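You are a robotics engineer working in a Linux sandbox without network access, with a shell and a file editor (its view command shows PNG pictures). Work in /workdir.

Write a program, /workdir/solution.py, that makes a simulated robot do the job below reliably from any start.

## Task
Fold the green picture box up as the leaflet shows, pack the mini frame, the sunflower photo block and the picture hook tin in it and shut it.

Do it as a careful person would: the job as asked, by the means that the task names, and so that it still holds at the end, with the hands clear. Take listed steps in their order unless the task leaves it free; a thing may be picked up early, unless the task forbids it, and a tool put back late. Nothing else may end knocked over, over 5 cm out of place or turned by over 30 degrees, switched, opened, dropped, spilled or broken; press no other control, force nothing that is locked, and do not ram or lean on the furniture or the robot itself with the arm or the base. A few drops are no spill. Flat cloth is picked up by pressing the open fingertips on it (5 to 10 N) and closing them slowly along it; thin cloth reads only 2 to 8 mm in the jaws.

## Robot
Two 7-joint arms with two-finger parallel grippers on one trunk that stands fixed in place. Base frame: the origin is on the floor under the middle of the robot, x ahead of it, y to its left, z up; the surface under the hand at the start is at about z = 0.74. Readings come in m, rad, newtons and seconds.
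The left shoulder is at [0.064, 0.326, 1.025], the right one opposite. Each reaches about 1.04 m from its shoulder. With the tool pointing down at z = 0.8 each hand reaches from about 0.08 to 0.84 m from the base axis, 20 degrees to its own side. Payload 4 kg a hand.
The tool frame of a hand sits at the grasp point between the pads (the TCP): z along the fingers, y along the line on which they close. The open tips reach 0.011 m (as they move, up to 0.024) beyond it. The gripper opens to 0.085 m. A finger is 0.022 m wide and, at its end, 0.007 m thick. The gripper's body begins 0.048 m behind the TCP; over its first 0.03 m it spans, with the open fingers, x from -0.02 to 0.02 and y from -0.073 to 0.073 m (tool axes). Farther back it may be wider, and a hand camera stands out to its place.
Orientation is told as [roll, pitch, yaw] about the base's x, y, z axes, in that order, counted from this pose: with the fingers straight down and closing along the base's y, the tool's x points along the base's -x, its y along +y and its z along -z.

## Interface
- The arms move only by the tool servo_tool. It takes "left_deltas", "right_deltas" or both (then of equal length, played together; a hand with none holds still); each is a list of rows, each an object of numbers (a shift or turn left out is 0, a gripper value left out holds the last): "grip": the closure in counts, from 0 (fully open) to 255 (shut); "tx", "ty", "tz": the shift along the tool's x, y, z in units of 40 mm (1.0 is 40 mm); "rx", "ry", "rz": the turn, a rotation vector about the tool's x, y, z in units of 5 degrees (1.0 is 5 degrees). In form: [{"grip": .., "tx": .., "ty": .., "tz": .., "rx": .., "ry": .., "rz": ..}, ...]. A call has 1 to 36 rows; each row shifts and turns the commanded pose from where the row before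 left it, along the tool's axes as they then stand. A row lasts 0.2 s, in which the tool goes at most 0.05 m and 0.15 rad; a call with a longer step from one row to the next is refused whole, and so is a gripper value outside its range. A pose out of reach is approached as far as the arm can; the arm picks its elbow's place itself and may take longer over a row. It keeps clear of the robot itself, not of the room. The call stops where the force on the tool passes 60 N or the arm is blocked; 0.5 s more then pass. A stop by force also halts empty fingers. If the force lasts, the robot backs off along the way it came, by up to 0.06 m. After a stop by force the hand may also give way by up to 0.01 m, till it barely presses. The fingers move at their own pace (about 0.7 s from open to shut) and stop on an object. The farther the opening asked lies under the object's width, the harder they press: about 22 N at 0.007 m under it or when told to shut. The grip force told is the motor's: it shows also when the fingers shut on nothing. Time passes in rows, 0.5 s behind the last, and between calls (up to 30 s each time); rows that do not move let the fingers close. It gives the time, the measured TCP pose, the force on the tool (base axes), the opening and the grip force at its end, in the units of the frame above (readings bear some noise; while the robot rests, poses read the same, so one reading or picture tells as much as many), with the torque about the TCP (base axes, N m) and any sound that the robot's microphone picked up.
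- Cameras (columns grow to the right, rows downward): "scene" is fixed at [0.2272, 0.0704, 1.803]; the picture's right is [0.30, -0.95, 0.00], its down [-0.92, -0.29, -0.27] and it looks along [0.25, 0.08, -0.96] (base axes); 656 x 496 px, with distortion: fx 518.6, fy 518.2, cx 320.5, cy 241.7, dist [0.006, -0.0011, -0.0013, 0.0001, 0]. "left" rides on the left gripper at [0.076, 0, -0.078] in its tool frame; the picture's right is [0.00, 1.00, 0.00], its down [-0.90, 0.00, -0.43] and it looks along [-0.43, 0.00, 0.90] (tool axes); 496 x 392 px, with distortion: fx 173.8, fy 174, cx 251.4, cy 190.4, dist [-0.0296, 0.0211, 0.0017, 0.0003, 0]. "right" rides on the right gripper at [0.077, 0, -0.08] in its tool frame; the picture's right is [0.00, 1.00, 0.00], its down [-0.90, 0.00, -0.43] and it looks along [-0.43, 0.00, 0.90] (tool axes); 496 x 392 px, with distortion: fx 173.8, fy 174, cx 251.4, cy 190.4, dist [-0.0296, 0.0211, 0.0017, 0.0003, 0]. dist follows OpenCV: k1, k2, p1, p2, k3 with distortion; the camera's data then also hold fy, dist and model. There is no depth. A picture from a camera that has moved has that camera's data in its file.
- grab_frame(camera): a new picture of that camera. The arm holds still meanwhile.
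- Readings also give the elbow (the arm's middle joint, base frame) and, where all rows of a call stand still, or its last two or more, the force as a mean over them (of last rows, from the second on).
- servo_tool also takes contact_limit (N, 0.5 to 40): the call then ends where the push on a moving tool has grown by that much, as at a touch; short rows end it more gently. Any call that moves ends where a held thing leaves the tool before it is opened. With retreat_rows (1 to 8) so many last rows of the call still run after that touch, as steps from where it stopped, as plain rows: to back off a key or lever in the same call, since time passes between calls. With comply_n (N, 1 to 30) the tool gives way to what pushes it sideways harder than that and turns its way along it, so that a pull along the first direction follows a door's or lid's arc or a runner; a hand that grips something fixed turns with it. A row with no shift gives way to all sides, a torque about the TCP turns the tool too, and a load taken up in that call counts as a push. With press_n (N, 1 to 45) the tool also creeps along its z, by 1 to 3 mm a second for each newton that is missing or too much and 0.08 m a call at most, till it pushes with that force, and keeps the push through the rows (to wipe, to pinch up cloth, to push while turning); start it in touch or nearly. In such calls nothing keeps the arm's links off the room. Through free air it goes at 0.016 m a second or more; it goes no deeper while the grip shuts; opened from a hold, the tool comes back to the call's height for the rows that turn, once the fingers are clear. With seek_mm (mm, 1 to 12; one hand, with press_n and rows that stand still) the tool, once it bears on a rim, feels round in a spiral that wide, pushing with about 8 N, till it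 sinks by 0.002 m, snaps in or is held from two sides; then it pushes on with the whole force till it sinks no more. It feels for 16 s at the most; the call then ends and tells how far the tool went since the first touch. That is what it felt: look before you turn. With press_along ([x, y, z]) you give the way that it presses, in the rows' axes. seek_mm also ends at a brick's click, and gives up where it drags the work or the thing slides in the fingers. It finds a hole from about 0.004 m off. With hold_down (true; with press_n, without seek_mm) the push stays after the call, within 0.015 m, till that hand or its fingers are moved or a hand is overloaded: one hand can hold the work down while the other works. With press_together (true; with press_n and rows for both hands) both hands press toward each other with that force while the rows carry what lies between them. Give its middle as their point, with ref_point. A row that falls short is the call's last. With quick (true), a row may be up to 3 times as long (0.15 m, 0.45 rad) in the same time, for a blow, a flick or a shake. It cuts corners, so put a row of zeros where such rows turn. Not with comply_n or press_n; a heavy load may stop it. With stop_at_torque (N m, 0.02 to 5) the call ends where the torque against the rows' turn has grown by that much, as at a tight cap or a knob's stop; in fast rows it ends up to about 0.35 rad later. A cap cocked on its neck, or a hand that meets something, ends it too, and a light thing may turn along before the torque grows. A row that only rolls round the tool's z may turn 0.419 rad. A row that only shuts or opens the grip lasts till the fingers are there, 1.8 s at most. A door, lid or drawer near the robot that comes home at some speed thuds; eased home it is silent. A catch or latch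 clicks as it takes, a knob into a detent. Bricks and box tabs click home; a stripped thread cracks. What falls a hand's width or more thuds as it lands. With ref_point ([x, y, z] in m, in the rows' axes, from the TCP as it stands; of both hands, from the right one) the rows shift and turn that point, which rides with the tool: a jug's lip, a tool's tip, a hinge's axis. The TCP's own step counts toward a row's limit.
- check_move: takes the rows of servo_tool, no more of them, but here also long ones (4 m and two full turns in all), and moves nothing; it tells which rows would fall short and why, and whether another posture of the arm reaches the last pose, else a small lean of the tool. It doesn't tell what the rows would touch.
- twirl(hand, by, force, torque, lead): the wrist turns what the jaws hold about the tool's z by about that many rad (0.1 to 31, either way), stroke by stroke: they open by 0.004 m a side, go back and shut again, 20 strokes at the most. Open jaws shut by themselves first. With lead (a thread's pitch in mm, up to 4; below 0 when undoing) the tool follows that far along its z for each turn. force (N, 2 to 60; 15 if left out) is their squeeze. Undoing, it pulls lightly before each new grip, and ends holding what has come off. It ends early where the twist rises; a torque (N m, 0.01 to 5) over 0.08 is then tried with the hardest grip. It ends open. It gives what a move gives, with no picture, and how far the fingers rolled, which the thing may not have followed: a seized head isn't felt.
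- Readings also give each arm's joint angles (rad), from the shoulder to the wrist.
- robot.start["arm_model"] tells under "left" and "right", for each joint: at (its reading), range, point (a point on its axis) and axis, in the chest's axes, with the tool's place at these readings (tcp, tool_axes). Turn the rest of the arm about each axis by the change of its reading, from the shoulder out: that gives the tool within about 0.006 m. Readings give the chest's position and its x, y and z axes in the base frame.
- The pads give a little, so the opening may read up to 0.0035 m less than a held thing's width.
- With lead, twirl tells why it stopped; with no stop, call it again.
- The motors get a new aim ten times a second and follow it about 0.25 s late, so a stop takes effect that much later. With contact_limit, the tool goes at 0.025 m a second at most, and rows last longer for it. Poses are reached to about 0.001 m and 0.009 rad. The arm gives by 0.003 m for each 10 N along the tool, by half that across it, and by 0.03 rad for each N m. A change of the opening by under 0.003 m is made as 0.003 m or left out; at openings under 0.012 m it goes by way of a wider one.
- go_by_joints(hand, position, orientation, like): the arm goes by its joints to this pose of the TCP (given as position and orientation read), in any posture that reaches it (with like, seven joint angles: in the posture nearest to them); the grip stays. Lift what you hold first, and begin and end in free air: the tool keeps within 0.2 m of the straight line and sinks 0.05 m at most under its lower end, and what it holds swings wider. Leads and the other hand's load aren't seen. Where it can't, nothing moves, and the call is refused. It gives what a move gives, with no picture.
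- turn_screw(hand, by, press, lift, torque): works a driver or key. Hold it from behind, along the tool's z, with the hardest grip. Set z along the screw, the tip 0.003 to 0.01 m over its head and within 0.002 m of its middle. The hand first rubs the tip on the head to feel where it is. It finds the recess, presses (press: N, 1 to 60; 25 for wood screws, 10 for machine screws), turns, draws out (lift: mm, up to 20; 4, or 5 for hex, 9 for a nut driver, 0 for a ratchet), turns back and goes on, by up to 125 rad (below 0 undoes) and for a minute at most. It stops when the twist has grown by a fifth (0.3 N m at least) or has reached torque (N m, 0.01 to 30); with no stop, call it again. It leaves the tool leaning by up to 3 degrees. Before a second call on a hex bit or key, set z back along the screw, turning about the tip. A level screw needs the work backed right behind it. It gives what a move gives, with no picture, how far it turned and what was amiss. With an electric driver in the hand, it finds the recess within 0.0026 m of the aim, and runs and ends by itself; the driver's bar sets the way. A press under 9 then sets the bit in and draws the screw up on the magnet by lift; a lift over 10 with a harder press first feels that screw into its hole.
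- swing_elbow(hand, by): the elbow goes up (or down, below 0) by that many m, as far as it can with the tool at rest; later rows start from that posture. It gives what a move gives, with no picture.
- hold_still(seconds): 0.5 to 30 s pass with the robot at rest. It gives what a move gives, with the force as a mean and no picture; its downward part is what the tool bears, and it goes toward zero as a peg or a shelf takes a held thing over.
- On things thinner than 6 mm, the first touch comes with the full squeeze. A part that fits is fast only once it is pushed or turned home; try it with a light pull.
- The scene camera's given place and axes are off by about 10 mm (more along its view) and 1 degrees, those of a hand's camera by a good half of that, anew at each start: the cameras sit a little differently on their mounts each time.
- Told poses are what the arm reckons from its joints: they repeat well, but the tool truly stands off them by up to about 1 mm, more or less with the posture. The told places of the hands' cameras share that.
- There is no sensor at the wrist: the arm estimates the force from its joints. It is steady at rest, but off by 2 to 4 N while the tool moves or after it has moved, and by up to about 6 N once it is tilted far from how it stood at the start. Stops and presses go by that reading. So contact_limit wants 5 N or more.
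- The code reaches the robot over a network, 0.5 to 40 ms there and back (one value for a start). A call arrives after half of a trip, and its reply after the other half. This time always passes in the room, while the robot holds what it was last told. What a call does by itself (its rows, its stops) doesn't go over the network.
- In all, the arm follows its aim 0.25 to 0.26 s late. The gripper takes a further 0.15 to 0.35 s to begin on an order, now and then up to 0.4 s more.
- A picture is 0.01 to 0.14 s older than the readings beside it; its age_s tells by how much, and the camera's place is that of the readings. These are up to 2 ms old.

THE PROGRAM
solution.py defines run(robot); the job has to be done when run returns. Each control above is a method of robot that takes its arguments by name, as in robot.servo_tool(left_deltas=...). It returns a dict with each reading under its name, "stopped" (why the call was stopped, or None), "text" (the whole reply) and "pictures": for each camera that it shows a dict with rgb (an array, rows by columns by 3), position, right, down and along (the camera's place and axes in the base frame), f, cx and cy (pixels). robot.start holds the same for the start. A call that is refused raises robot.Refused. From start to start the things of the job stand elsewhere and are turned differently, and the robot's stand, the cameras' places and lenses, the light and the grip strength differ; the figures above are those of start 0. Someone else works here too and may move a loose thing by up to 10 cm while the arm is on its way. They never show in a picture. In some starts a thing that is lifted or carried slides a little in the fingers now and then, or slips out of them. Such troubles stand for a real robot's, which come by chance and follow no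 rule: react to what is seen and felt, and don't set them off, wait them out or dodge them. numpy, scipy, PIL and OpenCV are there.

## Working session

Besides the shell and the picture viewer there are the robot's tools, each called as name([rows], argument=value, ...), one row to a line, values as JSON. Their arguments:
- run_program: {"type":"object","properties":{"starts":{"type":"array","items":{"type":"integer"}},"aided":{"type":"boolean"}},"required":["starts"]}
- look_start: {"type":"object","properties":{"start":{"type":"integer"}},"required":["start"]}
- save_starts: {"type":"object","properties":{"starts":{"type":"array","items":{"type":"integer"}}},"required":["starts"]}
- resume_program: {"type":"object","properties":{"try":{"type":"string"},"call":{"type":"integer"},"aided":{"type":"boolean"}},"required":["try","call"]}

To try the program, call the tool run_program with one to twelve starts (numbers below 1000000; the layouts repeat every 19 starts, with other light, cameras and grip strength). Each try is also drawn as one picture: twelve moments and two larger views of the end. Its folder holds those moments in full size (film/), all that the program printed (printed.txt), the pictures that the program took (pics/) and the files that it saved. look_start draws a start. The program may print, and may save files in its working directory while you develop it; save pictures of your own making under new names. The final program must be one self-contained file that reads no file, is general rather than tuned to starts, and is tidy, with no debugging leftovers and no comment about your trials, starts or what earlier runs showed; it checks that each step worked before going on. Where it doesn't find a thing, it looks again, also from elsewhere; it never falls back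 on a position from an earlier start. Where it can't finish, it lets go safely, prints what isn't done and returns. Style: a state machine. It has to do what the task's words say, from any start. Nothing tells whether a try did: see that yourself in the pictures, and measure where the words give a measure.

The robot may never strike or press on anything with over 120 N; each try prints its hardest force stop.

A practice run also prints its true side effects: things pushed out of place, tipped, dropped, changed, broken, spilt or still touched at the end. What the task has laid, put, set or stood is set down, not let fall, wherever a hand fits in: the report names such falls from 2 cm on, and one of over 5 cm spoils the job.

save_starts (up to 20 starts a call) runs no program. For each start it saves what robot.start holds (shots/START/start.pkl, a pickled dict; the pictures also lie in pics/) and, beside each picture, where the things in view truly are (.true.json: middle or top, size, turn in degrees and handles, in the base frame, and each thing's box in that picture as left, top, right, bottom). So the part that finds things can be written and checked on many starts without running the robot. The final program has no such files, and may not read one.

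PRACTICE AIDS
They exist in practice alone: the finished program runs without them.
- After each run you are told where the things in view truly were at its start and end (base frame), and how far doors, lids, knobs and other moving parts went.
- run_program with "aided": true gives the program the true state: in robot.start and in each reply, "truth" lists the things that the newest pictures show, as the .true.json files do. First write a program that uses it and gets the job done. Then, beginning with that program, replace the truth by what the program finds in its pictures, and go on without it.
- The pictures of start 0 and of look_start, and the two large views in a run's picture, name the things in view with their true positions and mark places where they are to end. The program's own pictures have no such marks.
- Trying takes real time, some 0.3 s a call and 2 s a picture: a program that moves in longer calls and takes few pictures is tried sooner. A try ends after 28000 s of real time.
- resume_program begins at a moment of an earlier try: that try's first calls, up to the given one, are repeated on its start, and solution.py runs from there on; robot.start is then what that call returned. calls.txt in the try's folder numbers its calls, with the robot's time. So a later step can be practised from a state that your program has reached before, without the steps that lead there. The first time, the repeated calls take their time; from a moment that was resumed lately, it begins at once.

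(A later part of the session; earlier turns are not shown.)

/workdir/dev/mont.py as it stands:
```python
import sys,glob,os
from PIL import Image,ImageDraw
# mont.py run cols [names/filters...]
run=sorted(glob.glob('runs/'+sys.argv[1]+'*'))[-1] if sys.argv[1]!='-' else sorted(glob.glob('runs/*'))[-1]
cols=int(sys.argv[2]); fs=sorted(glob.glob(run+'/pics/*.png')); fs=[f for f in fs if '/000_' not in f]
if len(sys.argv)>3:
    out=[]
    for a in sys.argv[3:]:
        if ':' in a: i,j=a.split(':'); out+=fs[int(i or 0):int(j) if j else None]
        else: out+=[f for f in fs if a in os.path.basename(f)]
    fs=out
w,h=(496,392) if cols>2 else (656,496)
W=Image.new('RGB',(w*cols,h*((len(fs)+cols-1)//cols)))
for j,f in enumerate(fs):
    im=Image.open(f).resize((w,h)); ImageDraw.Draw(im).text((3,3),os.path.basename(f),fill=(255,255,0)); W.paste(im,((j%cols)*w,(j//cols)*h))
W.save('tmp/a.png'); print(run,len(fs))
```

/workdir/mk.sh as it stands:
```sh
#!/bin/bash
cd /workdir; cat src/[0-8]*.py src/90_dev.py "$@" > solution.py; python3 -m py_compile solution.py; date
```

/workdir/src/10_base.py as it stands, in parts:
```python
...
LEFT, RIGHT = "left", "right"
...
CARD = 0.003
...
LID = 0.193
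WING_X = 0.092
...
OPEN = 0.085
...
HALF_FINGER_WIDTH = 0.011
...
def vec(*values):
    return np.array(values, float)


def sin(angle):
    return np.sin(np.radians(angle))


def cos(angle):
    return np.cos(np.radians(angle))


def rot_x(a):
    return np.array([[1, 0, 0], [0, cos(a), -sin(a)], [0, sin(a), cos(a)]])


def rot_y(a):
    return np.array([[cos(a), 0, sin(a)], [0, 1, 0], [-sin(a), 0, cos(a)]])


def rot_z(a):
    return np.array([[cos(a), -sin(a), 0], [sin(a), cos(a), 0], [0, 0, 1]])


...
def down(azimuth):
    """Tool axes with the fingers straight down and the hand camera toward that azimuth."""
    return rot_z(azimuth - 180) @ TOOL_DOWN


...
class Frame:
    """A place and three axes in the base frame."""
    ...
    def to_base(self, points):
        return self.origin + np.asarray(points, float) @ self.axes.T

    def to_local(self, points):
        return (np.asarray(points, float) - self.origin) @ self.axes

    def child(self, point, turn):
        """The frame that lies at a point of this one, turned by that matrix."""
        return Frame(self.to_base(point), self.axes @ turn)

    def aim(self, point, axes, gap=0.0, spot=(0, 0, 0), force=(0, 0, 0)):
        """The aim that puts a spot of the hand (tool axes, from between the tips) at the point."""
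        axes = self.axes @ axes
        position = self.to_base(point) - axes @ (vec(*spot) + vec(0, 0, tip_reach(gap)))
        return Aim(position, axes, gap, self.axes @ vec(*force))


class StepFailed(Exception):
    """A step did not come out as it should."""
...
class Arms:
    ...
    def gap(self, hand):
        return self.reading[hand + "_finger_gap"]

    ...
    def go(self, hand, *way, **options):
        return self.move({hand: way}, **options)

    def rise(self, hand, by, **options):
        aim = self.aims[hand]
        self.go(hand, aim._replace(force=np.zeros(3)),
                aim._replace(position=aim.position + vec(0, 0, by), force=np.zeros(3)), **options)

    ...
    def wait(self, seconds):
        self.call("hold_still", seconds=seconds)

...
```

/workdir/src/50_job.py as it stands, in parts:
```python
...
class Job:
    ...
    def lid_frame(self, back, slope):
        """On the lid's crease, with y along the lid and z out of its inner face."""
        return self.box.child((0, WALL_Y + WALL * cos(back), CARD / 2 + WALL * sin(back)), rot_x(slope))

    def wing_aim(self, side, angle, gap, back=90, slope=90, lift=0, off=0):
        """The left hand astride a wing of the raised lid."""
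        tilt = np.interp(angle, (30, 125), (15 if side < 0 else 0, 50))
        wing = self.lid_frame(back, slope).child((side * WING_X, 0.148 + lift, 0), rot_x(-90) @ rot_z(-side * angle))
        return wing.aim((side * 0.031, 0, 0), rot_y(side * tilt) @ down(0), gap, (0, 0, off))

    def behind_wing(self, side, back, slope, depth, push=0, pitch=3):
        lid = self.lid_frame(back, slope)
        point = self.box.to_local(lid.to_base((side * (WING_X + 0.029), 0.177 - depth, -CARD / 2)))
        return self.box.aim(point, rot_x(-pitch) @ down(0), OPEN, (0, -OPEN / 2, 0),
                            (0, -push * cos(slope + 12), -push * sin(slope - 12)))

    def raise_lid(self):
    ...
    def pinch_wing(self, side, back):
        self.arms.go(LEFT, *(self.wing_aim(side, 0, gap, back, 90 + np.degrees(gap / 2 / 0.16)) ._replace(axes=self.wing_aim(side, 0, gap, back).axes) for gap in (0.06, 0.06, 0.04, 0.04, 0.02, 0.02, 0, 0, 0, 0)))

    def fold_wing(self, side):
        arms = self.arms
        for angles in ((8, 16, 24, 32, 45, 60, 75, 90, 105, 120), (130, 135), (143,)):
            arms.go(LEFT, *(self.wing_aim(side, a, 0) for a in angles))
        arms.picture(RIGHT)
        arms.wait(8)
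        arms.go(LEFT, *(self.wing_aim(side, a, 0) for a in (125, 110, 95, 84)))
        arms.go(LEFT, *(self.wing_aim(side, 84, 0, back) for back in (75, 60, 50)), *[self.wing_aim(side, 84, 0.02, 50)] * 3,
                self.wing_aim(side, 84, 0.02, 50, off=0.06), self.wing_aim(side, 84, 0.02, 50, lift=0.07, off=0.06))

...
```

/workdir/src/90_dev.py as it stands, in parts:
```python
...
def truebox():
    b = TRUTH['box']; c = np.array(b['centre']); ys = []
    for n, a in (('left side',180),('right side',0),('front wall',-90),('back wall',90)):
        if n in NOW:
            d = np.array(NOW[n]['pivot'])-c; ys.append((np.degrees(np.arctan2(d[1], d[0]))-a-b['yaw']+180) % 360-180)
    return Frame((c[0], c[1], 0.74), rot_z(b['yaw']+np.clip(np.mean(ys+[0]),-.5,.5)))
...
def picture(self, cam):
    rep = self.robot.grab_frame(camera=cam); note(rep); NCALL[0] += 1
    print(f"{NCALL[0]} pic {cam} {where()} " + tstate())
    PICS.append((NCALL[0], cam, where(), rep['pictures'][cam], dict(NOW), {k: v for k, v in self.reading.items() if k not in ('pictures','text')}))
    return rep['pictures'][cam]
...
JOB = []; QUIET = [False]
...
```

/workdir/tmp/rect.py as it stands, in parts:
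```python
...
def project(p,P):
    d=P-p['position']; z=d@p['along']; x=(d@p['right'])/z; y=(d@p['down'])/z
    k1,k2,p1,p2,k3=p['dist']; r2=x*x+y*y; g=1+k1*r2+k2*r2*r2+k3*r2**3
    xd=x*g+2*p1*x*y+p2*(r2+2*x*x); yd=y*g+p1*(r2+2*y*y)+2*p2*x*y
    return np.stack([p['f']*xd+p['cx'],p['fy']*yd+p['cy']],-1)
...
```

resume_program(try="037_start0", call=168, aided=true)

```text
start 0: the program ran to its end; ended at 477 s after 9 calls; force stops 0; side effects: none; picture: runs/038_start0/film.png
truly, at the start (base frame, m): green picture box middle [0.552, 0.218, 0.741], turned -10.0 degrees; mini frame middle [0.479, -0.131, 0.748], turned -62.0 degrees; green picture box inside top [0.553, 0.22, 0.743], turned -10.0 degrees; sunflower photo block middle [0.664, -0.159, 0.748], turned -14.0 degrees; picture hook tin middle [0.409, -0.04, 0.748], turned -66.0 degrees; green picture box left side middle [0.431, 0.24, 0.741], turned to 0.0 degrees (shut 90.0, open 0.0); green picture box left back ear middle [0.454, 0.366, 0.741], turned to 0.0 degrees (shut 90.0, open 0.0); green picture box back wall middle [0.575, 0.344, 0.741], turned to -0.0 degrees (shut 90.0, open 0.0); green picture box left front ear middle [0.408, 0.115, 0.741], turned to -0.0 degrees (shut 90.0, open 0.0); green picture box front wall middle [0.529, 0.092, 0.741], turned to -0.0 degrees (shut 90.0, open 0.0); green picture box wall top middle [0.524, 0.062, 0.741], turned to -0.0 degrees (shut 90.0, open 0.0); green picture box right side middle [0.673, 0.196, 0.741], turned to 0.0 degrees (shut 90.0, open 0.0); green picture box left lid wing middle [0.487, 0.489, 0.741], turned to 0.0 degrees (shut 90.0, open 0.0); green picture box inner wall middle [0.518, 0.033, 0.741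], turned to 0.0 degrees (shut 90.0, open 0.0); green picture box right back ear middle [0.696, 0.321, 0.741], turned to 0.0 degrees (shut 90.0, open 0.0); green picture box lid middle [0.598, 0.465, 0.741], turned to 0.0 degrees (shut 90.0, open 0.0)
truly, at the end (base frame, m): green picture box middle [0.564, 0.104, 0.741], turned -1.0 degrees; mini frame middle [0.523, 0.148, 0.751], turned 179.0 degrees; green picture box inside top [0.564, 0.106, 0.743], turned -1.0 degrees; sunflower photo block middle [0.614, 0.163, 0.751], turned -4.0 degrees; picture hook tin middle [0.628, 0.092, 0.751], turned 122.0 degrees; green picture box lid flap middle [0.568, 0.329, 0.96], turned to 57.0 degrees (shut 90.0, open 0.0); green picture box lid middle [0.567, 0.295, 0.855], turned to 30.2 degrees (shut 90.0, open 0.0); green picture box left lid wing middle [0.471, 0.28, 0.868], turned to 79.7 degrees (shut 90.0, open 0.0); green picture box right lid wing middle [0.662, 0.276, 0.868], turned to 82.6 degrees (shut 90.0, open 0.0); green picture box left back ear middle [0.497, 0.198, 0.769], turned to 100.7 degrees (shut 90.0, open 0.0); green picture box right back ear middle [0.632, 0.202, 0.767], turned to 87.8 degrees (shut 90.0, open 0.0); green picture box back wall middle [0.566, 0.228, 0.756], turned to 32.3 degrees (shut 90.0, open 0.0); green picture box left side middle [0.467, 0.106, 0.768], turned to 88.7 degrees (shut 90.0, open 0.0); green picture box right side middle [0.66, 0.102, 0.768], turned to 91.4 degrees (shut 90.0, open 0.0); green picture box wall top middle [0.562, 0.005, 0.795], turned to 79.7 degrees (shut 90.0, open 0.0); green picture box inner wall middle [0.562, 0.009, 0.77], turned to 99.4 degrees (shut 90.0, open 0.0)
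truly, parts that move: green picture box left side turns from 90 (shut) to 0 (open) degrees: 0 at the start, 0 to 88.7 on the way, 88.7 at the end; green picture box left back ear turns from 90 (shut) to 0 (open) degrees: 0 at the start, 0 to 101 on the way, 100.7 at the end; green picture box back wall turns from 90 (shut) to 0 (open) degrees: -0 at the start, -0 to 35.9 on the way, 32.3 at the end; green picture box left front ear turns from 90 (shut) to 0 (open) degrees: -0 at the start, -0 to 89.6 on the way, 89.6 at the end; green picture box front wall turns from 90 (shut) to 0 (open) degrees: -0 at the start, -0 to 89.6 on the way, 89.6 at the end; green picture box wall top turns from 90 (shut) to 0 (open) degrees: -0 at the start, -0 to 79.7 on the way, 79.7 at the end; green picture box right side turns from 90 (shut) to 0 (open) degrees: 0 at the start, 0 to 91.5 on the way, 91.4 at the end; green picture box left lid wing turns from 90 (shut) to 0 (open) degrees: 0 at the start, 0 to 79.8 on the way, 79.7 at the end
2 pic right experiment:579 
8 pic right experiment:591 
9 477s experiment:597  |r -0.6,92.5,283.6 F-1,-1,0 g85.0
   >> right hand out of reach, approached as far as the arm can: row 15 (row 15: joint 4 at its end (1 is at the shoulder); short by 0.012 m and 0.0 rad)  [0.756, 1.121, 1.51, 0.035, -1.689, 1.826, -0.808]
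FAILED the right hand does not reach
```

```bash
cd /workdir && python3 - <<'E'
import pickle
L=pickle.load(open('runs/038_start0/log.pkl','rb'))
for n,r,c,a in L:
    T={t['name']:t for t in r.get('truth',[])}
    print(n,r['t'],r['right_position'],r['right_orientation'],r['right_finger_gap'],r['right_force'],r['stopped'],[(k[-5:],T[k]['centre'],T[k]['yaw']) for k in ('green picture box','picture hook tin') if k in T])
E
python3 dev/mont.py - 2
```

```text
1 456.3 [0.4196, -0.0998, 0.95] [-0.005, 0.002, 3.138] 0.085 [1.5, 0.0, -1.0] None [('e box', [0.593, 0.105, 0.741], -2.0), ('k tin', [0.649, 0.093, 0.751], 121.0)]
3 460.5 [0.6555, 0.094, 0.7794] [-0.03, -0.011, 1.567] 0.0772 [2.3, 0.2, 17.1] None [('e box', [0.576, 0.104, 0.742], -1.0), ('k tin', [0.633, 0.093, 0.751], 121.0)]
4 466.4 [0.6513, 0.0931, 0.7771] [-0.003, -0.009, 1.567] 0.076 [4.9, 2.1, 13.6] None [('e box', [0.571, 0.103, 0.741], -1.0), ('k tin', [0.628, 0.092, 0.751], 122.0)]
5 467.8 [0.6488, 0.092, 0.8354] [-0.002, -0.004, 1.565] 0.0445 [0.1, -0.7, 0.0] None [('e box', [0.564, 0.104, 0.741], -1.0), ('k tin', [0.625, 0.092, 0.751], 122.0)]
6 469.7 [0.5957, 0.0784, 0.7793] [-0.023, -0.011, 1.541] 0.0452 [3.5, 0.8, 14.0] None [('e box', [0.564, 0.104, 0.741], -1.0), ('k tin', [0.625, 0.092, 0.751], 122.0)]
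7 472.8 [0.5927, 0.0768, 0.8571] [-0.002, -0.007, 1.541] 0.0612 [0.2, 0.9, 0.7] None [('e box', [0.564, 0.104, 0.741], -1.0), ('k tin', [0.628, 0.092, 0.751], 122.0)]
9 476.9 [0.565, 0.1935, 1.0344] [-0.267, 0.009, 3.117] 0.085 [1.3, 0.5, -0.5] None [('e box', [0.564, 0.104, 0.741], -1.0), ('k tin', [0.628, 0.092, 0.751], 122.0)]
runs/038_start0 3
```

View /workdir/tmp/a.png

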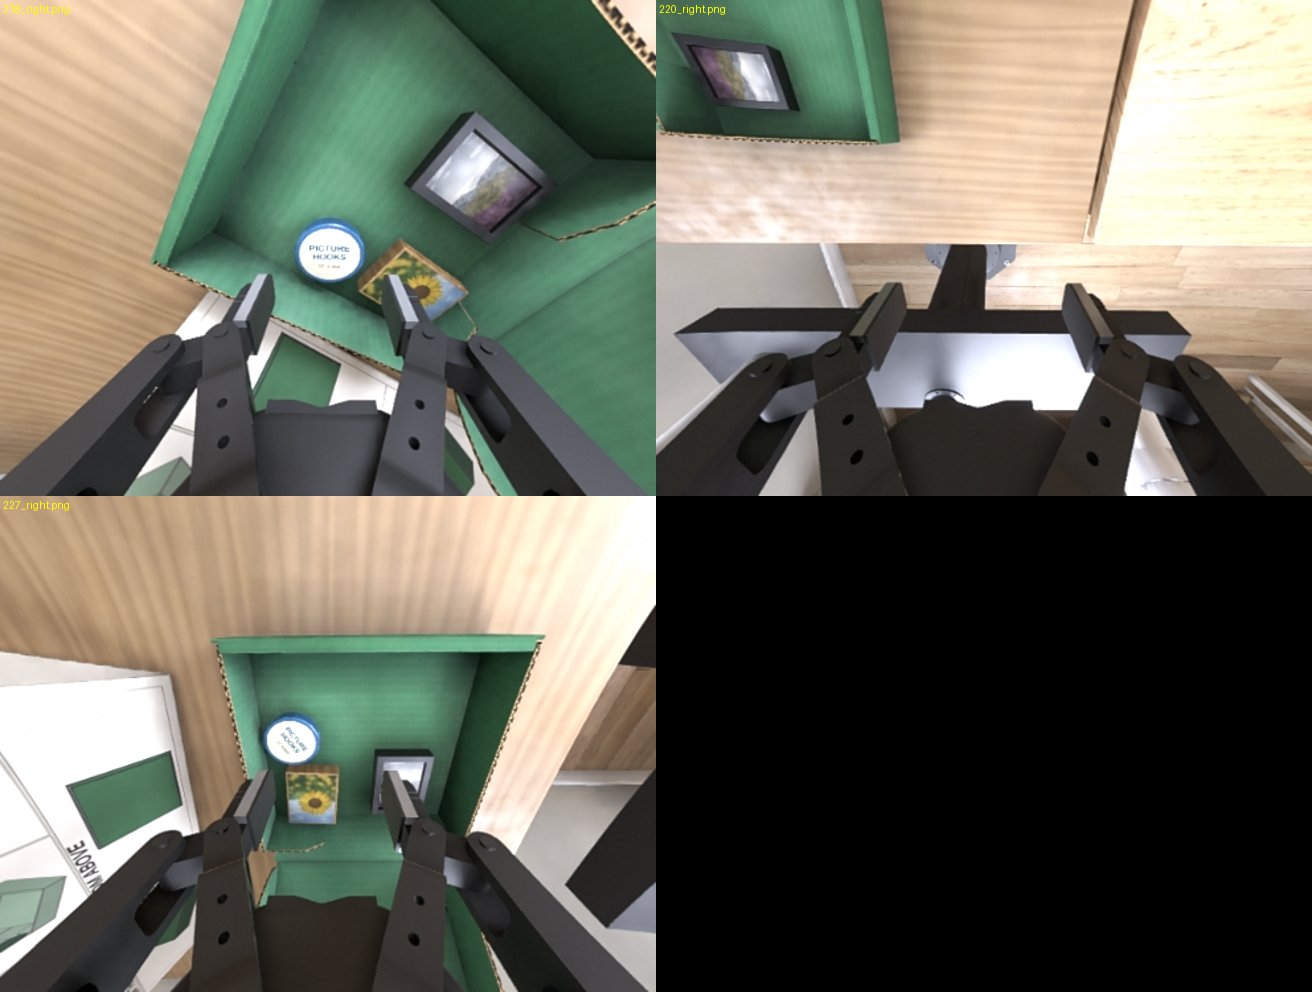

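```bash
cd /workdir && cat > dev/x.py <<'E'
def experiment(robot):
    j = Job(robot); JOB.append(j); a = j.arms; j.box = box = truebox()
    table = Frame((0, 0, 0.74), np.eye(3))
    a.rise(RIGHT, 0.03)
    a.go(RIGHT, box.aim((-0.08, -0.2, 0.1), down(-90), OPEN), box.aim((-0.12, -0.17, 0.04), rot_z(-25) @ rot_x(45) @ down(-90), OPEN)); a.picture('right')
    def shut(back, slope, inset, lean=0, off=0):
        point = box.to_local(j.lid_frame(back, slope).to_base((0, LID - inset, -CARD / 2 - off)))
        return box.aim(point, rot_x(lean) @ down(0), OPEN, (0, -OPEN / 2, 0))
    def raw(y, z, lean=5): return box.aim((0, y, z), rot_x(lean) @ down(0), OPEN, (0, -OPEN / 2, 0))
    a.go(LEFT, raw(0.255, 0.285), raw(0.255, 0.185))
    a.go(LEFT, raw(0.2, 0.195), raw(0.15, 0.21), shut(50, 95, 0.03, 5))
    for b, s in ((54, 110), (58, 125), (62, 140), (65, 150), (68, 160)): a.go(LEFT, shut(b, s, 0.03), step=0.02)
    a.picture('right')
    for inset in (0.06, 0.08): a.go(LEFT, shut(68, 160, inset), step=0.01)
    a.picture('right')
    for b, s in ((70, 164), (72, 168)): a.go(LEFT, shut(b, s, 0.08, s - 160), step=0.01)
    a.picture('right'); a.picture('left')
    a.go(LEFT, shut(72, 168, 0.045, 5), step=0.01)
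    for b, s in ((78, 172), (84, 176), (90, 180)): a.go(LEFT, shut(b, s, 0.05, 5), step=0.005)
    a.picture('right'); a.picture('left')
    a.wait(6)
    a.rise(LEFT, 0.1); a.wait(3)
    a.picture('right'); a.picture('scene')
E
./mk.sh dev/x.py
```

```text
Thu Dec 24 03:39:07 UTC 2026
```

resume_program(try="037_start0", call=168, aided=true)

```text
start 0: the program ran to its end; ended at 467 s after 10 calls; force stops 1, the hardest at 70 N; side effects: picture box front is still touched; picture box lid is still touched; picture box flap is still touched; picture: runs/039_start0/film.png
truly, at the start (base frame, m): green picture box middle [0.552, 0.218, 0.741], turned -10.0 degrees; mini frame middle [0.479, -0.131, 0.748], turned -62.0 degrees; green picture box inside top [0.553, 0.22, 0.743], turned -10.0 degrees; sunflower photo block middle [0.664, -0.159, 0.748], turned -14.0 degrees; picture hook tin middle [0.409, -0.04, 0.748], turned -66.0 degrees; green picture box left side middle [0.431, 0.24, 0.741], turned to 0.0 degrees (shut 90.0, open 0.0); green picture box left back ear middle [0.454, 0.366, 0.741], turned to 0.0 degrees (shut 90.0, open 0.0); green picture box back wall middle [0.575, 0.344, 0.741], turned to -0.0 degrees (shut 90.0, open 0.0); green picture box left front ear middle [0.408, 0.115, 0.741], turned to -0.0 degrees (shut 90.0, open 0.0); green picture box front wall middle [0.529, 0.092, 0.741], turned to -0.0 degrees (shut 90.0, open 0.0); green picture box wall top middle [0.524, 0.062, 0.741], turned to -0.0 degrees (shut 90.0, open 0.0); green picture box right side middle [0.673, 0.196, 0.741], turned to 0.0 degrees (shut 90.0, open 0.0); green picture box left lid wing middle [0.487, 0.489, 0.741], turned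 to 0.0 degrees (shut 90.0, open 0.0); green picture box inner wall middle [0.518, 0.033, 0.741], turned to 0.0 degrees (shut 90.0, open 0.0); green picture box right back ear middle [0.696, 0.321, 0.741], turned to 0.0 degrees (shut 90.0, open 0.0); green picture box lid middle [0.598, 0.465, 0.741], turned to 0.0 degrees (shut 90.0, open 0.0)
truly, at the end (base frame, m): green picture box middle [0.597, 0.023, 0.741], turned -2.0 degrees; green picture box inside top [0.597, 0.024, 0.743], turned -2.0 degrees; picture hook tin middle [0.653, 0.012, 0.751], turned 121.0 degrees; green picture box lid flap middle [0.598, 0.038, 0.955], turned to 64.7 degrees (shut 90.0, open 0.0); green picture box left front ear middle [0.525, -0.072, 0.769], turned to 90.0 degrees (shut 90.0, open 0.0); green picture box lid middle [0.601, 0.106, 0.872], turned to 59.5 degrees (shut 90.0, open 0.0); green picture box left side middle [0.5, 0.027, 0.768], turned to 88.4 degrees (shut 90.0, open 0.0); green picture box left lid wing middle [0.504, 0.09, 0.865], turned to 78.3 degrees (shut 90.0, open 0.0); green picture box right lid wing middle [0.695, 0.082, 0.865], turned to 80.9 degrees (shut 90.0, open 0.0); green picture box wall top middle [0.593, -0.076, 0.795], turned to 79.5 degrees (shut 90.0, open 0.0); green picture box inner wall middle [0.593, -0.072, 0.77], turned to 99.6 degrees (shut 90.0, open 0.0); green picture box front wall middle [0.593, -0.079, 0.768], turned to 89.6 degrees (shut 90.0, open 0.0); green picture box back wall middle [0.602, 0.138, 0.764], turned to 58.9 degrees (shut 90.0, open 0.0); green picture box right side middle [0.695, 0.019, 0.768], turned to 88.4 degrees (shut 90.0, open 0.0); green picture box leaflet middle [0.857, 0.22, 0.873],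 turned -99.0 degrees; mantel clock middle [0.7, -0.345, 0.809], turned -90.0 degrees
truly, parts that move: green picture box left side turns from 90 (shut) to 0 (open) degrees: 0 at the start, 0 to 88.7 on the way, 88.4 at the end; green picture box left back ear turns from 90 (shut) to 0 (open) degrees: 0 at the start, 0 to 100.8 on the way, 100.3 at the end; green picture box back wall turns from 90 (shut) to 0 (open) degrees: -0 at the start, -0 to 58.9 on the way, 58.9 at the end; green picture box left front ear turns from 90 (shut) to 0 (open) degrees: -0 at the start, -0 to 90 on the way, 90 at the end; green picture box front wall turns from 90 (shut) to 0 (open) degrees: -0 at the start, -0 to 89.6 on the way, 89.6 at the end; green picture box wall top turns from 90 (shut) to 0 (open) degrees: -0 at the start, -0 to 79.7 on the way, 79.5 at the end; green picture box right side turns from 90 (shut) to 0 (open) degrees: 0 at the start, 0 to 88.7 on the way, 88.4 at the end; green picture box left lid wing turns from 90 (shut) to 0 (open) degrees: 0 at the start, 0 to 79.7 on the way, 78.3 at the end
1 453s experiment:578 box=0.593,0.105,0.741,-2,0 Ls=89 Rs=89 LF=90 LB=101 RB=84 fw=90 wt=80 iw=99 bw=33 lid=30 Rw=83 |r 54.3,-14.7,88.5 F-1,-0,-2 g61.2
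2 457s experiment:579 Lw=80 fl=57 |r -120.5,-169.3,39.6 F-3,1,0 g85.0
3 pic right experiment:579 
4 459s experiment:584  |l -1.8,211.2,182.4 F1,-2,-1 g85.0
5 462s experiment:585 bw=48 lid=48 fl=56 |l -1.4,79.7,203.2 F1,-0,-1 g85.0
6 463s experiment:586 bw=56 lid=54 |l -2.2,35.2,200.4 F2,-2,1 g85.0
7 464s experiment:586 box=0.593,0.084,0.741,-2,0 lid=60 |l -2.6,14.4,184.0 F0,-1,-2 g85.0
8 465s experiment:586 box=0.592,0.043,0.741,-2,0 bw=58 fl=58 |l -2.5,23.9,162.6 F2,-5,-9 g85.4
9 466s experiment:586 box=0.595,0.027,0.741,-2,0 Lw=79 Rw=81 fl=67 |l -1.8,25.5,157.0 F3,-11,-33 g85.4
10 467s experiment:586 box=0.597,0.023,0.741,-2,0 fl=65 |l -0.5,25.2,158.2 F2,-1,-6 g85.4
   >> stops so far: 1, the hardest at 70 N  
   >> stopped in row 2 (left hand): the force on the tool passed its limit at 70 N (the readings are from after the stop); the commanded pose is now the measured one [0.78, 0.871, 0.625, 1.063, -0.424, 1.333, -0.211] 
FAILED stopped in row 2 (left hand): the force on the tool passed its limit at 70 N (the readings are from after the stop); the commanded pose is now the measured one
```

```bash
cd /workdir && python3 - <<'E'
import json,glob
seen={}
for s in (0,1,2):
    for f in glob.glob(f'shots/{s}/pics/*.true.json'):
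        d=json.load(open(f))
        for t in (d if isinstance(d,list) else d.get('things',d)):
            if 'picture box' in t['name']: seen.setdefault(t['name'],t)
for k,v in seen.items(): print({a:b for a,b in v.items() if a!='box'})
E
cat tmp/rect.py; ls tmp
```

```text
{'name': 'green picture box', 'centre': [0.552, 0.218, 0.741], 'size': [0.193, 0.203, 0.003], 'yaw': -10.0, 'tilt': 0, 'foot_top_z': [0.74, 0.743]}
{'name': 'green picture box inside', 'top': [0.553, 0.22, 0.743], 'size': [0.166, 0.166], 'yaw': -10.0}
{'name': 'green picture box left side', 'centre': [0.431, 0.24, 0.741], 'moves': 'turns', 'axis': [0.18, 0.98, 0.0], 'pivot': [0.457, 0.235, 0.741], 'now': 0.0, 'shut_open': [90.0, 0.0]}
{'name': 'green picture box left back ear', 'centre': [0.454, 0.366, 0.741], 'handles': [[0.469, 0.386, 0.741]], 'moves': 'turns', 'axis': [0.98, -0.18, 0.0], 'pivot': [0.448, 0.337, 0.741], 'now': 0.0, 'shut_open': [90.0, 0.0]}
{'name': 'green picture box back wall', 'centre': [0.575, 0.344, 0.741], 'moves': 'turns', 'axis': [0.98, -0.18, 0.0], 'pivot': [0.571, 0.318, 0.741], 'now': -0.0, 'shut_open': [90.0, 0.0]}
{'name': 'green picture box left front ear', 'centre': [0.408, 0.115, 0.741], 'handles': [[0.414, 0.09, 0.741]], 'moves': 'turns', 'axis': [-0.98, 0.18, 0.0], 'pivot': [0.413, 0.144, 0.741], 'now': -0.0, 'shut_open': [90.0, 0.0]}
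{'name': 'green picture box front wall', 'centre': [0.529, 0.092, 0.741], 'moves': 'turns', 'axis': [-0.98, 0.18, 0.0], 'pivot': [0.534, 0.118, 0.741], 'now': -0.0, 'shut_open': [90.0, 0.0]}
{'name': 'green picture box wall top', 'centre': [0.524, 0.062, 0.741], 'moves': 'turns', 'axis': [-0.98, 0.18, 0.0], 'pivot': [0.524, 0.066, 0.741], 'now': -0.0, 'shut_open': [90.0, 0.0]}
{'name': 'green picture box right side', 'centre': [0.673, 0.196, 0.741], 'moves': 'turns', 'axis': [-0.18, -0.98, 0.0], 'pivot': [0.647, 0.2, 0.741], 'now': 0.0, 'shut_open': [90.0, 0.0]}
{'name': 'green picture box left lid wing', 'centre': [0.487, 0.489, 0.741], 'handles': [[0.474, 0.504, 0.741]], 'moves': 'turns', 'axis': [0.18, 0.98, 0.0], 'pivot': [0.507, 0.482, 0.741], 'now': 0.0, 'shut_open': [90.0, 0.0]}
{'name': 'green picture box inner wall', 'centre': [0.518, 0.033, 0.741], 'handles': [[0.515, 0.016, 0.741]], 'moves': 'turns', 'axis': [-0.98, 0.18, 0.0], 'pivot': [0.523, 0.059, 0.741], 'now': 0.0, 'shut_open': [90.0, 0.0]}
{'name': 'green picture box right back ear', 'centre': [0.696, 0.321, 0.741], 'handles': [[0.696, 0.344, 0.741]], 'moves': 'turns', 'axis': [0.98, -0.18, 0.0], 'pivot': [0.692, 0.292, 0.741], 'now': 0.0, 'shut_open': [90.0, 0.0]}
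{'name': 'green picture box lid', 'centre': [0.598, 0.465, 0.741], 'moves': 'turns', 'axis': [0.98, -0.18, 0.0], 'pivot': [0.58, 0.37, 0.741], 'now': 0.0, 'shut_open': [90.0, 0.0]}
{'name': 'green picture box right front ear', 'centre': [0.617, 0.009, 0.741], 'handles': [[0.61, -0.013, 0.741]], 'moves': 'turns', 'axis': [-0.99, 0.1, 0.0], 'pivot': [0.621, 0.038, 0.741], 'now': -0.0, 'shut_open': [90.0, 0.0]}
import numpy as np,cv2,pickle
def project(p,P):
    d=P-p['position']; z=d@p['along']; x=(d@p['right'])/z; y=(d@p['down'])/z
    k1,k2,p1,p2,k3=p['dist']; r2=x*x+y*y; g=1+k1*r2+k2*r2*r2+k3*r2**3
    xd=x*g+2*p1*x*y+p2*(r2+2*x*x); yd=y*g+p1*(r2+2*y*y)+2*p2*x*y
    return np.stack([p['f']*xd+p['cx'],p['fy']*yd+p['cy']],-1)
if __name__=='__main__':
    poses=pickle.load(open('tmp/poses.pkl','rb'))
    rows=[]
    for s,cam in [(3,'scene'),(11,'scene'),(9,'scene'),(7,'left')]:
        d=pickle.load(open(f'shots/{s}/start.pkl','rb')); x,y,yaw=poses[s]
        V,U=np.meshgrid(np.arange(0.43,-0.25,-0.0007),np.arange(0.18,-0.18,-0.0007))
        P=np.stack([x+U*np.cos(yaw)-V*np.sin(yaw),y+U*np.sin(yaw)+V*np.cos(yaw),0*U+0.743],-1)
        q=project(d['pictures'][cam],P).astype(np.float32)
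        rows.append(cv2.remap(d['pictures'][cam]['rgb'],q[...,0],q[...,1],cv2.INTER_CUBIC))
    cv2.imwrite('tmp/rect.png',np.vstack([np.hstack(rows[:2]),np.hstack(rows[2:])])[...,::-1])
a.png
fitc.py
fk.py
geo.py
geo2.py
k.py
leaf.png
poses.pkl
rect.png
rect.py
sc0.png
sc12.png
sc18.png
sc6.png
top.py
top2.py
```

View /workdir/runs/039_start0/film.png

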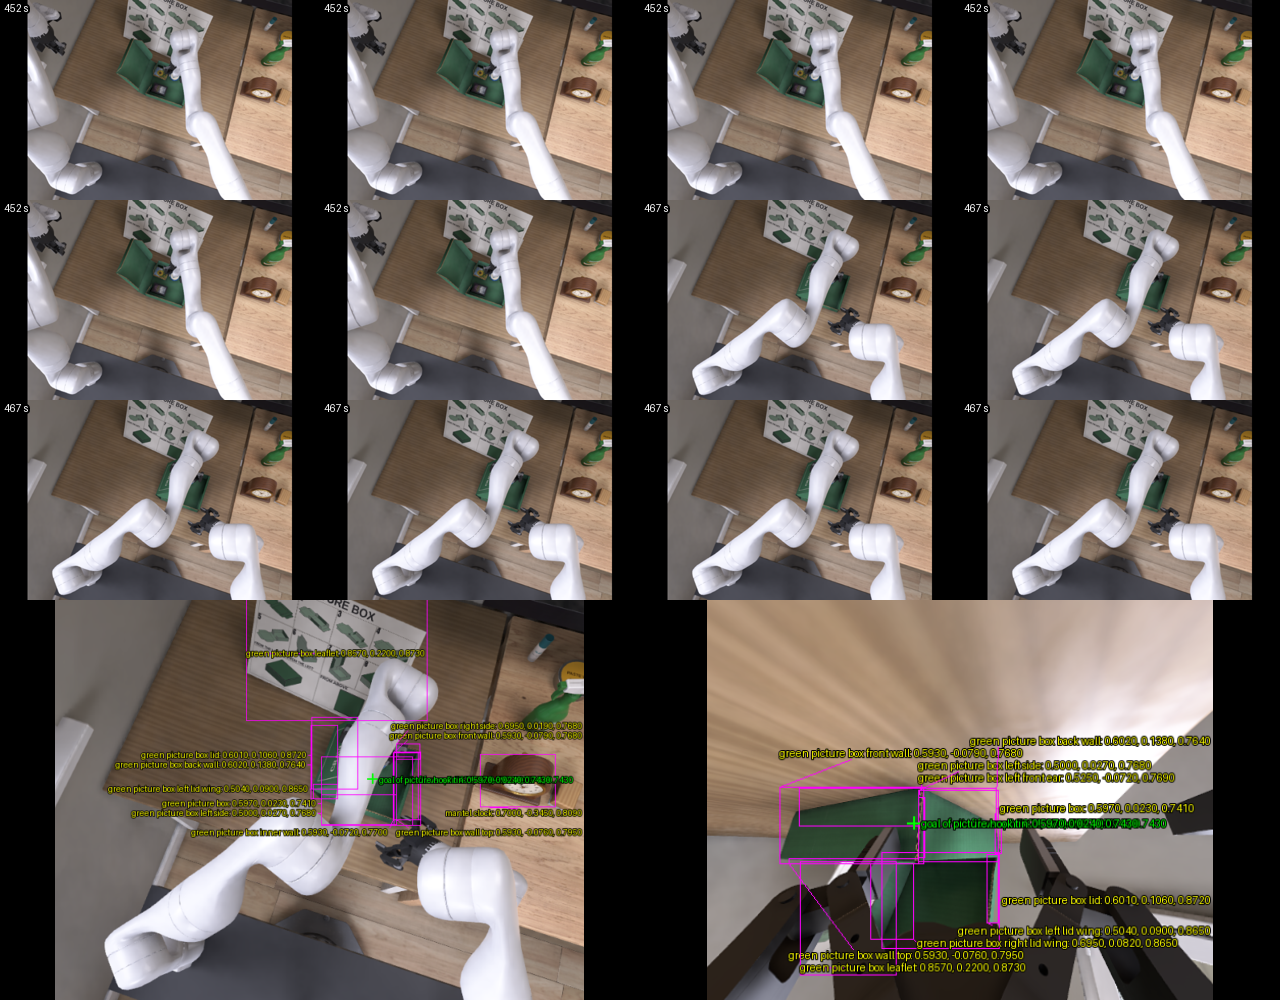

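```bash
cd /workdir && cat > tmp/z.py <<'E'
import sys; sys.path.insert(0,'tmp')
from rect import *
import glob
# find hand pictures nearest to the wing's rear end while the lid lies flat
c=[]
for f in sorted(glob.glob('runs/*/pics.pkl')):
    try: P=pickle.load(open(f,'rb'))
    except Exception as e: continue
    for i,e in enumerate(P):
        try: n,cam,wh,p,T,rd=e
        except: continue
        if cam=='scene' or 'lid' not in T or abs(T['lid']['now'])>1 or T['lid']['centre'][2]>0.743: continue
        for nm in ('left lid wing','right lid wing'):
            if nm in T and abs(T[nm]['now'])<1:
                o=np.array(T['lid']['pivot']); ax=np.array(T['lid']['centre'])-o; ax/=np.linalg.norm(ax); X=np.array([ax[1],-ax[0],0])
                q=o+X*(-.11 if 'left' in nm else .11)
                c.append((np.linalg.norm(q-p['position']),f,i,nm,project(p,q).round()))
for r in sorted(c,key=lambda r:r[0])[:8]: print(r)
poses=pickle.load(open('tmp/poses.pkl','rb'))
acc=[]
for s in range(19):
    d=pickle.load(open(f'shots/{s}/start.pkl','rb')); x,y,yaw=poses[s]
    V,U=np.meshgrid(np.arange(0.41,0.06,-0.0005),np.arange(0.16,-0.16,-0.0005))
    P=np.stack([x+U*np.cos(yaw)-V*np.sin(yaw),y+U*np.sin(yaw)+V*np.cos(yaw),0*U+0.743],-1)
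    p=d['pictures']['left']; print(s,np.round(p['position'],2),end=' ')
    q=project(p,P).astype(np.float32)
    acc.append((p['position'][2],cv2.remap(p['rgb'],q[...,0],q[...,1],cv2.INTER_CUBIC)))
acc.sort(key=lambda a:a[0])
cv2.imwrite('tmp/a.png',np.hstack([a[1] for a in acc[:2]])[...,::-1])
E
python3 tmp/z.py
```

```text
(np.float64(0.21641930541944204), 'runs/030_start0/pics.pkl', 1, 'left lid wing', array([114.,  20.]))
(np.float64(0.22376095864148057), 'runs/025_start0/pics.pkl', 0, 'left lid wing', array([ 216., -191.]))
(np.float64(0.22567331310656305), 'runs/030_start0/pics.pkl', 0, 'right lid wing', array([392.,  25.]))
0 [0.39 0.27 1.11] 1 [0.43 0.19 1.08] 2 [0.43 0.2  1.12] 3 [0.42 0.22 1.13] 4 [0.45 0.42 1.12] 5 [0.44 0.18 1.1 ] 6 [0.42 0.22 1.08] 7 [0.45 0.3  1.06] 8 [0.5  0.41 1.06] 9 [0.43 0.2  1.06] 10 [0.37 0.1  1.12] 11 [0.42 0.22 1.11] 12 [0.45 0.34 1.07] 13 [0.44 0.16 1.11] 14 [0.42 0.21 1.07] 15 [0.43 0.2  1.06] 16 [0.43 0.19 1.09] 17 [0.42 0.23 1.11] 18 [0.49 0.28 1.05] 
```

View /workdir/tmp/a.png

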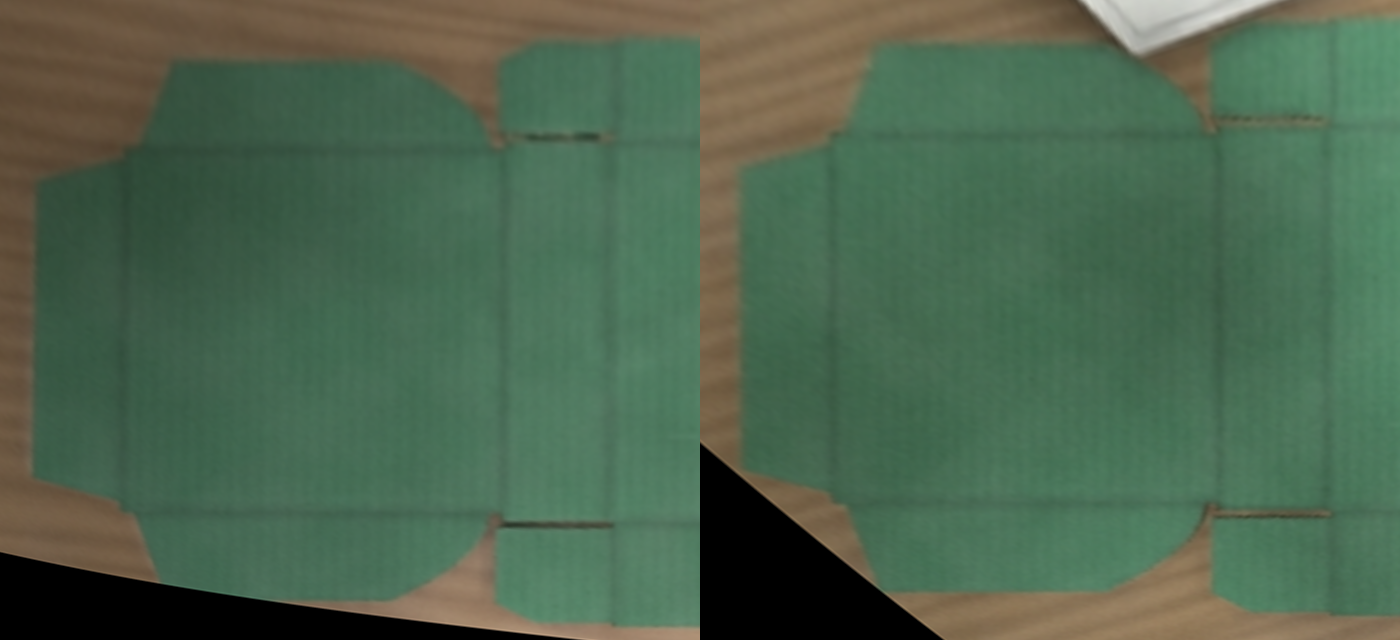

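```bash
cd /workdir && sed -n '/^def experiment/,$p' runs/033_start0/solution.py; cut -c1-130 runs/033_start0/printed.txt | head -26; sed -n '/^def experiment/,$p' runs/030_start0/solution.py
```

```text
def experiment(robot):
    j = Job(robot); JOB.append(j); a = j.arms; j.box = box = truebox()
    first = j.behind_wing(1, 25, 52, 0.015)
    a.go(LEFT, first._replace(position=first.position + vec(0, 0, 0.14)), first, *(j.behind_wing(1, s / 2, s, 0.018) for s in (60, 68, 76, 84, 90)))
    j.pinch_wing(1, 45)
    if a.gap(LEFT) < 0.001: raise StepFailed('missed')
    a.go(LEFT, *(j.wing_aim(1, 0, 0, b) for b in (60, 75, 90)))
    j.fold_wing(1)
    j.box = truebox()
    j.fold_flap(156)
    a.picture('left'); a.picture('right'); a.picture('scene')
1 345s experiment:576 box=0.541,0.131,0.741,-6,0 Ls=89 Rs=89 LF=90 LB=101 RB=87 fw=90 wt=80 iw=100 bw=46 |l 121.5,98.3,200.0 F1,-1
2 347s pinch_wing:466  |l 123.2,139.0,186.3 F-2,2,-1 g2.7
3 348s experiment:579 RB=89 bw=78 |l 123.6,103.9,199.9 F2,-3,2 g3.5
4 354s fold_wing:471 bw=71 lid=26 Rw=119 |l 78.6,74.7,201.3 F-5,-0,3 g3.9
5 355s fold_wing:471 bw=70 Rw=134 |l 73.0,80.6,202.4 F-7,-1,3 g4.3
6 356s fold_wing:471 box=0.540,0.131,0.741,-6,0 Rw=140 fl=-6 |l 71.8,84.9,203.3 F-7,-0,-1 g4.3
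7 pic right fold_wing:472 
8 365s wait:297 box=0.540,0.131,0.741,-5,0 
9 367s fold_wing:474 bw=72 lid=24 Rw=84 fl=-1 |l 95.4,70.7,201.1 F6,-0,-0 g3.1
10 371s fold_wing:475 RB=87 bw=35 lid=33 |l 99.3,74.6,312.3 F1,0,0 g19.9
11 376s fold_flap:486 fl=20 |l -0.5,216.3,230.0 F1,0,1 g3.1
12 377s fold_flap:488 bw=21 lid=22 fl=46 |l 0.2,292.5,170.4 F0,2,-1 g3.1
13 380s fold_flap:489 lid=3 Lw=80 Rw=83 fl=87 |l -0.2,347.2,29.6 F-0,1,-3 g3.1
14 382s fold_flap:491 fl=90 |l -1.1,304.8,28.0 F1,-7,-2 g85.0
15 383s fold_flap:493 box=0.540,0.130,0.741,-5,0 lid=-0 fl=137 |l -1.3,279.8,26.6 F0,-4,-2 g85.0
16 384s fold_flap:493 fl=146 |l -1.6,276.0,23.0 F1,-3,-1 g85.0
17 384s fold_flap:493 fl=157 |l -1.9,272.5,17.4 F1,-2,-3 g85.0
18 393s wait:297 box=0.539,0.130,0.741,-5,0 
19 396s fold_flap:495 bw=0 fl=94 |l -0.1,304.5,272.2 F-0,-0,-0 g85.0
20 pic left experiment:583 RF=90
21 pic right experiment:583 
22 pic scene experiment:583 
def experiment(robot):
    j = Job(robot); JOB.append(j); a = j.arms; j.box = box = truebox()
    for side, top in ((1, 150), (-1, 170)):
        def at(angle, z=0.022, radius=0.042, end=1):
            off = 0.0015 + 0.011 * abs(cos(angle)) + 0.011 * abs(sin(angle))
            p = side * (SIDE_X - radius * sin(angle) + off * cos(angle)), end * (EAR_Y + radius * cos(angle) + off * sin(angle)), z
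            return box.aim(p, rot_x(-end * 12) @ down(90), 0.0)
        a.go(LEFT, at(60, 0.09), at(60), *map(at, (75, 90, 105, 120, 130)))
        for x in range(140, top + 1, 10): a.go(LEFT, at(x))
        a.picture('right')
        a.wait(8)
        a.go(LEFT, *map(at, (130, 110, 90, 70)), at(70, 0.09))
        a.wait(3)
```

```bash
cd /workdir && python3 - <<'E'
s=open('src/50_job.py').read()
i=s.index('    def fold_wing(self, side):')
s=s[:i]+'''    def bend_wing(self, side):
        arms = self.arms
        arms.go(LEFT, *(self.wing_aim(side, a, 0) for a in range(10, 131, 10)))
        arms.wait(3)
        arms.go(LEFT, *(self.wing_aim(side, a, 0) for a in (115, 100, 85, 75)), *(self.wing_aim(side, 75, 0, back) for back in (75, 60, 50)))
        arms.go(LEFT, *[self.wing_aim(side, 75, 0.02, 50)] * 3,
                self.wing_aim(side, 75, 0.02, 50, off=0.06), self.wing_aim(side, 75, 0.02, 50, lift=0.07, off=0.06))

    def squeeze_wing(self, side):
        arms = self.arms

        def at(inset, swing, gap, slope=90, lift=0):
            hinge = self.lid_frame(0.53 * slope, slope).child((side * WING_X, 0.158, -CARD / 2), rot_x(-90))
            aim = hinge.aim((-side * inset, 0, 0), rot_y(side * 30) @ down(side * swing), gap,
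                            (-side * HALF_FINGER_WIDTH, -gap / 2, 0))
            return aim._replace(position=aim.position + vec(0, 0, lift))

        arms.go(LEFT, at(-0.04, 50, 0.07, 90, 0.08), at(-0.04, 50, 0.07, 55, 0.1), at(-0.04, 50, 0.07, 55), at(0.012, 50, 0.07, 55))
        arms.go(LEFT, *(at(0.012, 50, 0.07, slope) for slope in range(62, 91, 7)))
        arms.picture(RIGHT)
        arms.go(LEFT, *[at(0.012, 50, 0.05)] * 3, at(0.012, 40, 0.042), at(0.012, 30, 0.037))
        arms.go(LEFT, at(0.012, 0, 0.032))
        arms.go(LEFT, *[at(0.024, 0, 0.025)] * 3)
        arms.go(LEFT, *[at(0.032, 0, 0.017)] * 3)
        arms.picture(RIGHT)
        arms.wait(8)
        arms.go(LEFT, *[at(0.024, 0, 0.035)] * 3, *[at(0.012, 0, 0.07)] * 3, at(0.012, 0, 0.07, 75), at(0.012, 0, 0.07, 62),
                at(-0.04, 0, 0.07, 62), at(-0.04, 0, 0.07, 62, 0.13))

    def catch_wing(self, side):
        first = self.behind_wing(side, 25, 52, 0.015)
        self.arms.go(LEFT, first._replace(position=first.position + vec(0, 0, 0.15)), first,
                     *(self.behind_wing(side, s / 2, s, 0.018) for s in (60, 68, 76, 84, 90)))
        self.pinch_wing(side, 45)
        if self.arms.gap(LEFT) < 0.001: raise StepFailed('missed')
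        self.arms.go(LEFT, *(self.wing_aim(side, 0, 0, b) for b in (60, 75, 90)))

    def bend_flap(self):
        arms = self.arms

        def at(back, slope, angle, gap=0.0, lift=0):
            flap = self.lid_frame(back, slope).child((0, LID, 0), rot_x(angle - 90))
            return flap.aim((0, 0, 0.02 + lift), down(0), gap)

        arms.go(LEFT, at(35, 68, 22, OPEN, 0.06), at(35, 68, 22, OPEN, -0.003), *[at(35, 68, 22, 0.04)] * 2, *[at(35, 68, 22)] * 4)
        arms.go(LEFT, *(at(30, 56, f) for f in range(35, 101, 5)))
        arms.wait(4)
        arms.go(LEFT, *(at(35, 68, f) for f in (80, 70, 58)), *[at(35, 68, 58, 0.02)] * 3, at(35, 68, 58, 0.02, 0.045))
        arms.rise(LEFT, 0.04)
'''
open('src/50_job.py','w').write(s)
E
cat > dev/x.py <<'E'
def experiment(robot):
    j = Job(robot); JOB.append(j); a = j.arms; j.box = box = truebox()
    QUIET[0] = True
    j.raise_lid()
    QUIET[0] = False
    j.bend_wing(-1); j.squeeze_wing(-1)
    j.catch_wing(1); j.bend_wing(1); j.squeeze_wing(1)
    j.bend_flap()
    a.picture('right')
E
./mk.sh dev/x.py
```

```text
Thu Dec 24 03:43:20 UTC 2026
```

resume_program(try="030_start0", call=110, aided=true)

```text
start 0: the program crashed; ended at 312 s after 5 calls; force stops 0; side effects: picture box is still touched; picture box left dust is still touched; picture: runs/040_start0/film.png
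truly, at the start (base frame, m): green picture box middle [0.552, 0.218, 0.741], turned -10.0 degrees; mini frame middle [0.479, -0.131, 0.748], turned -62.0 degrees; green picture box inside top [0.553, 0.22, 0.743], turned -10.0 degrees; sunflower photo block middle [0.664, -0.159, 0.748], turned -14.0 degrees; picture hook tin middle [0.409, -0.04, 0.748], turned -66.0 degrees; green picture box left side middle [0.431, 0.24, 0.741], turned to 0.0 degrees (shut 90.0, open 0.0); green picture box left back ear middle [0.454, 0.366, 0.741], turned to 0.0 degrees (shut 90.0, open 0.0); green picture box back wall middle [0.575, 0.344, 0.741], turned to -0.0 degrees (shut 90.0, open 0.0); green picture box left front ear middle [0.408, 0.115, 0.741], turned to -0.0 degrees (shut 90.0, open 0.0); green picture box front wall middle [0.529, 0.092, 0.741], turned to -0.0 degrees (shut 90.0, open 0.0); green picture box wall top middle [0.524, 0.062, 0.741], turned to -0.0 degrees (shut 90.0, open 0.0); green picture box right side middle [0.673, 0.196, 0.741], turned to 0.0 degrees (shut 90.0, open 0.0); green picture box left lid wing middle [0.487, 0.489, 0.741], turned to 0.0 degrees (shut 90.0, open 0.0); green picture box inner wall middle [0.518, 0.033, 0.741], turned to 0.0 degrees (shut 90.0, open 0.0); green picture box right back ear middle [0.696, 0.321, 0.741], turned to 0.0 degrees (shut 90.0, open 0.0); green picture box lid middle [0.598, 0.465, 0.741], turned to 0.0 degrees (shut 90.0, open 0.0)
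truly, at the end (base frame, m): green picture box middle [0.539, 0.131, 0.741], turned -5.0 degrees; mini frame middle [0.479, -0.131, 0.748], turned -62.0 degrees; green picture box inside top [0.539, 0.133, 0.743], turned -5.0 degrees; sunflower photo block middle [0.664, -0.159, 0.748], turned -14.0 degrees; picture hook tin middle [0.397, -0.093, 0.748], turned -65.0 degrees; green picture box inner wall middle [0.531, 0.037, 0.77], turned to 99.5 degrees (shut 90.0, open 0.0); green picture box left lid wing middle [0.441, 0.296, 0.846], turned to 0.8 degrees (shut 90.0, open 0.0); green picture box front wall middle [0.53, 0.03, 0.768], turned to 89.6 degrees (shut 90.0, open 0.0); green picture box wall top middle [0.53, 0.033, 0.795], turned to 79.6 degrees (shut 90.0, open 0.0); green picture box left side middle [0.443, 0.14, 0.768], turned to 88.7 degrees (shut 90.0, open 0.0); green picture box left front ear middle [0.463, 0.039, 0.769], turned to 89.6 degrees (shut 90.0, open 0.0); green picture box right side middle [0.636, 0.122, 0.768], turned to 88.7 degrees (shut 90.0, open 0.0); green picture box right front ear middle [0.598, 0.027, 0.769], turned to 89.6 degrees (shut 90.0, open 0.0); green picture box left back ear middle [0.48, 0.229, 0.769], turned to 101.1 degrees (shut 90.0, open 0.0); green picture box lid flap middle [0.553, 0.287, 0.961], turned to 0.0 degrees (shut 90.0, open 0.0); green picture box right back ear middle [0.616, 0.224, 0.769], turned to 86.9 degrees (shut 90.0, open 0.0)
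truly, parts that move: green picture box left side turns from 90 (shut) to 0 (open) degrees: 0 at the start, 0 to 131.2 on the way, 88.7 at the end; green picture box left back ear turns from 90 (shut) to 0 (open) degrees: 0 at the start, 0 to 169.6 on the way, 101.1 at the end; green picture box back wall turns from 90 (shut) to 0 (open) degrees: -0 at the start, -0.3 to 0.9 on the way, 0.1 at the end; green picture box left front ear turns from 90 (shut) to 0 (open) degrees: -0 at the start, -0 to 133.4 on the way, 89.6 at the end; green picture box front wall turns from 90 (shut) to 0 (open) degrees: -0 at the start, -0 to 95.7 on the way, 89.6 at the end; green picture box wall top turns from 90 (shut) to 0 (open) degrees: -0 at the start, -0 to 99 on the way, 79.6 at the end; green picture box right side turns from 90 (shut) to 0 (open) degrees: 0 at the start, 0 to 131.7 on the way, 88.7 at the end; green picture box left lid wing turns from 90 (shut) to 0 (open) degrees: 0 at the start, 0 to 0.8 on the way, 0.8 at the end
Traceback (most recent call last):
  File "solution.py", line 572, in run
    try: experiment(robot)
         ~~~~~~~~~~^^^^^^^
  File "solution.py", line 580, in experiment
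    j.raise_lid()
    ~~~~~~~~~~~^^
  File "solution.py", line 460, in raise_lid
    if NOW['lid']['now'] < 60: raise StepFailed('lost')
       ~~~^^^^^^^
KeyError: 'lid'
```

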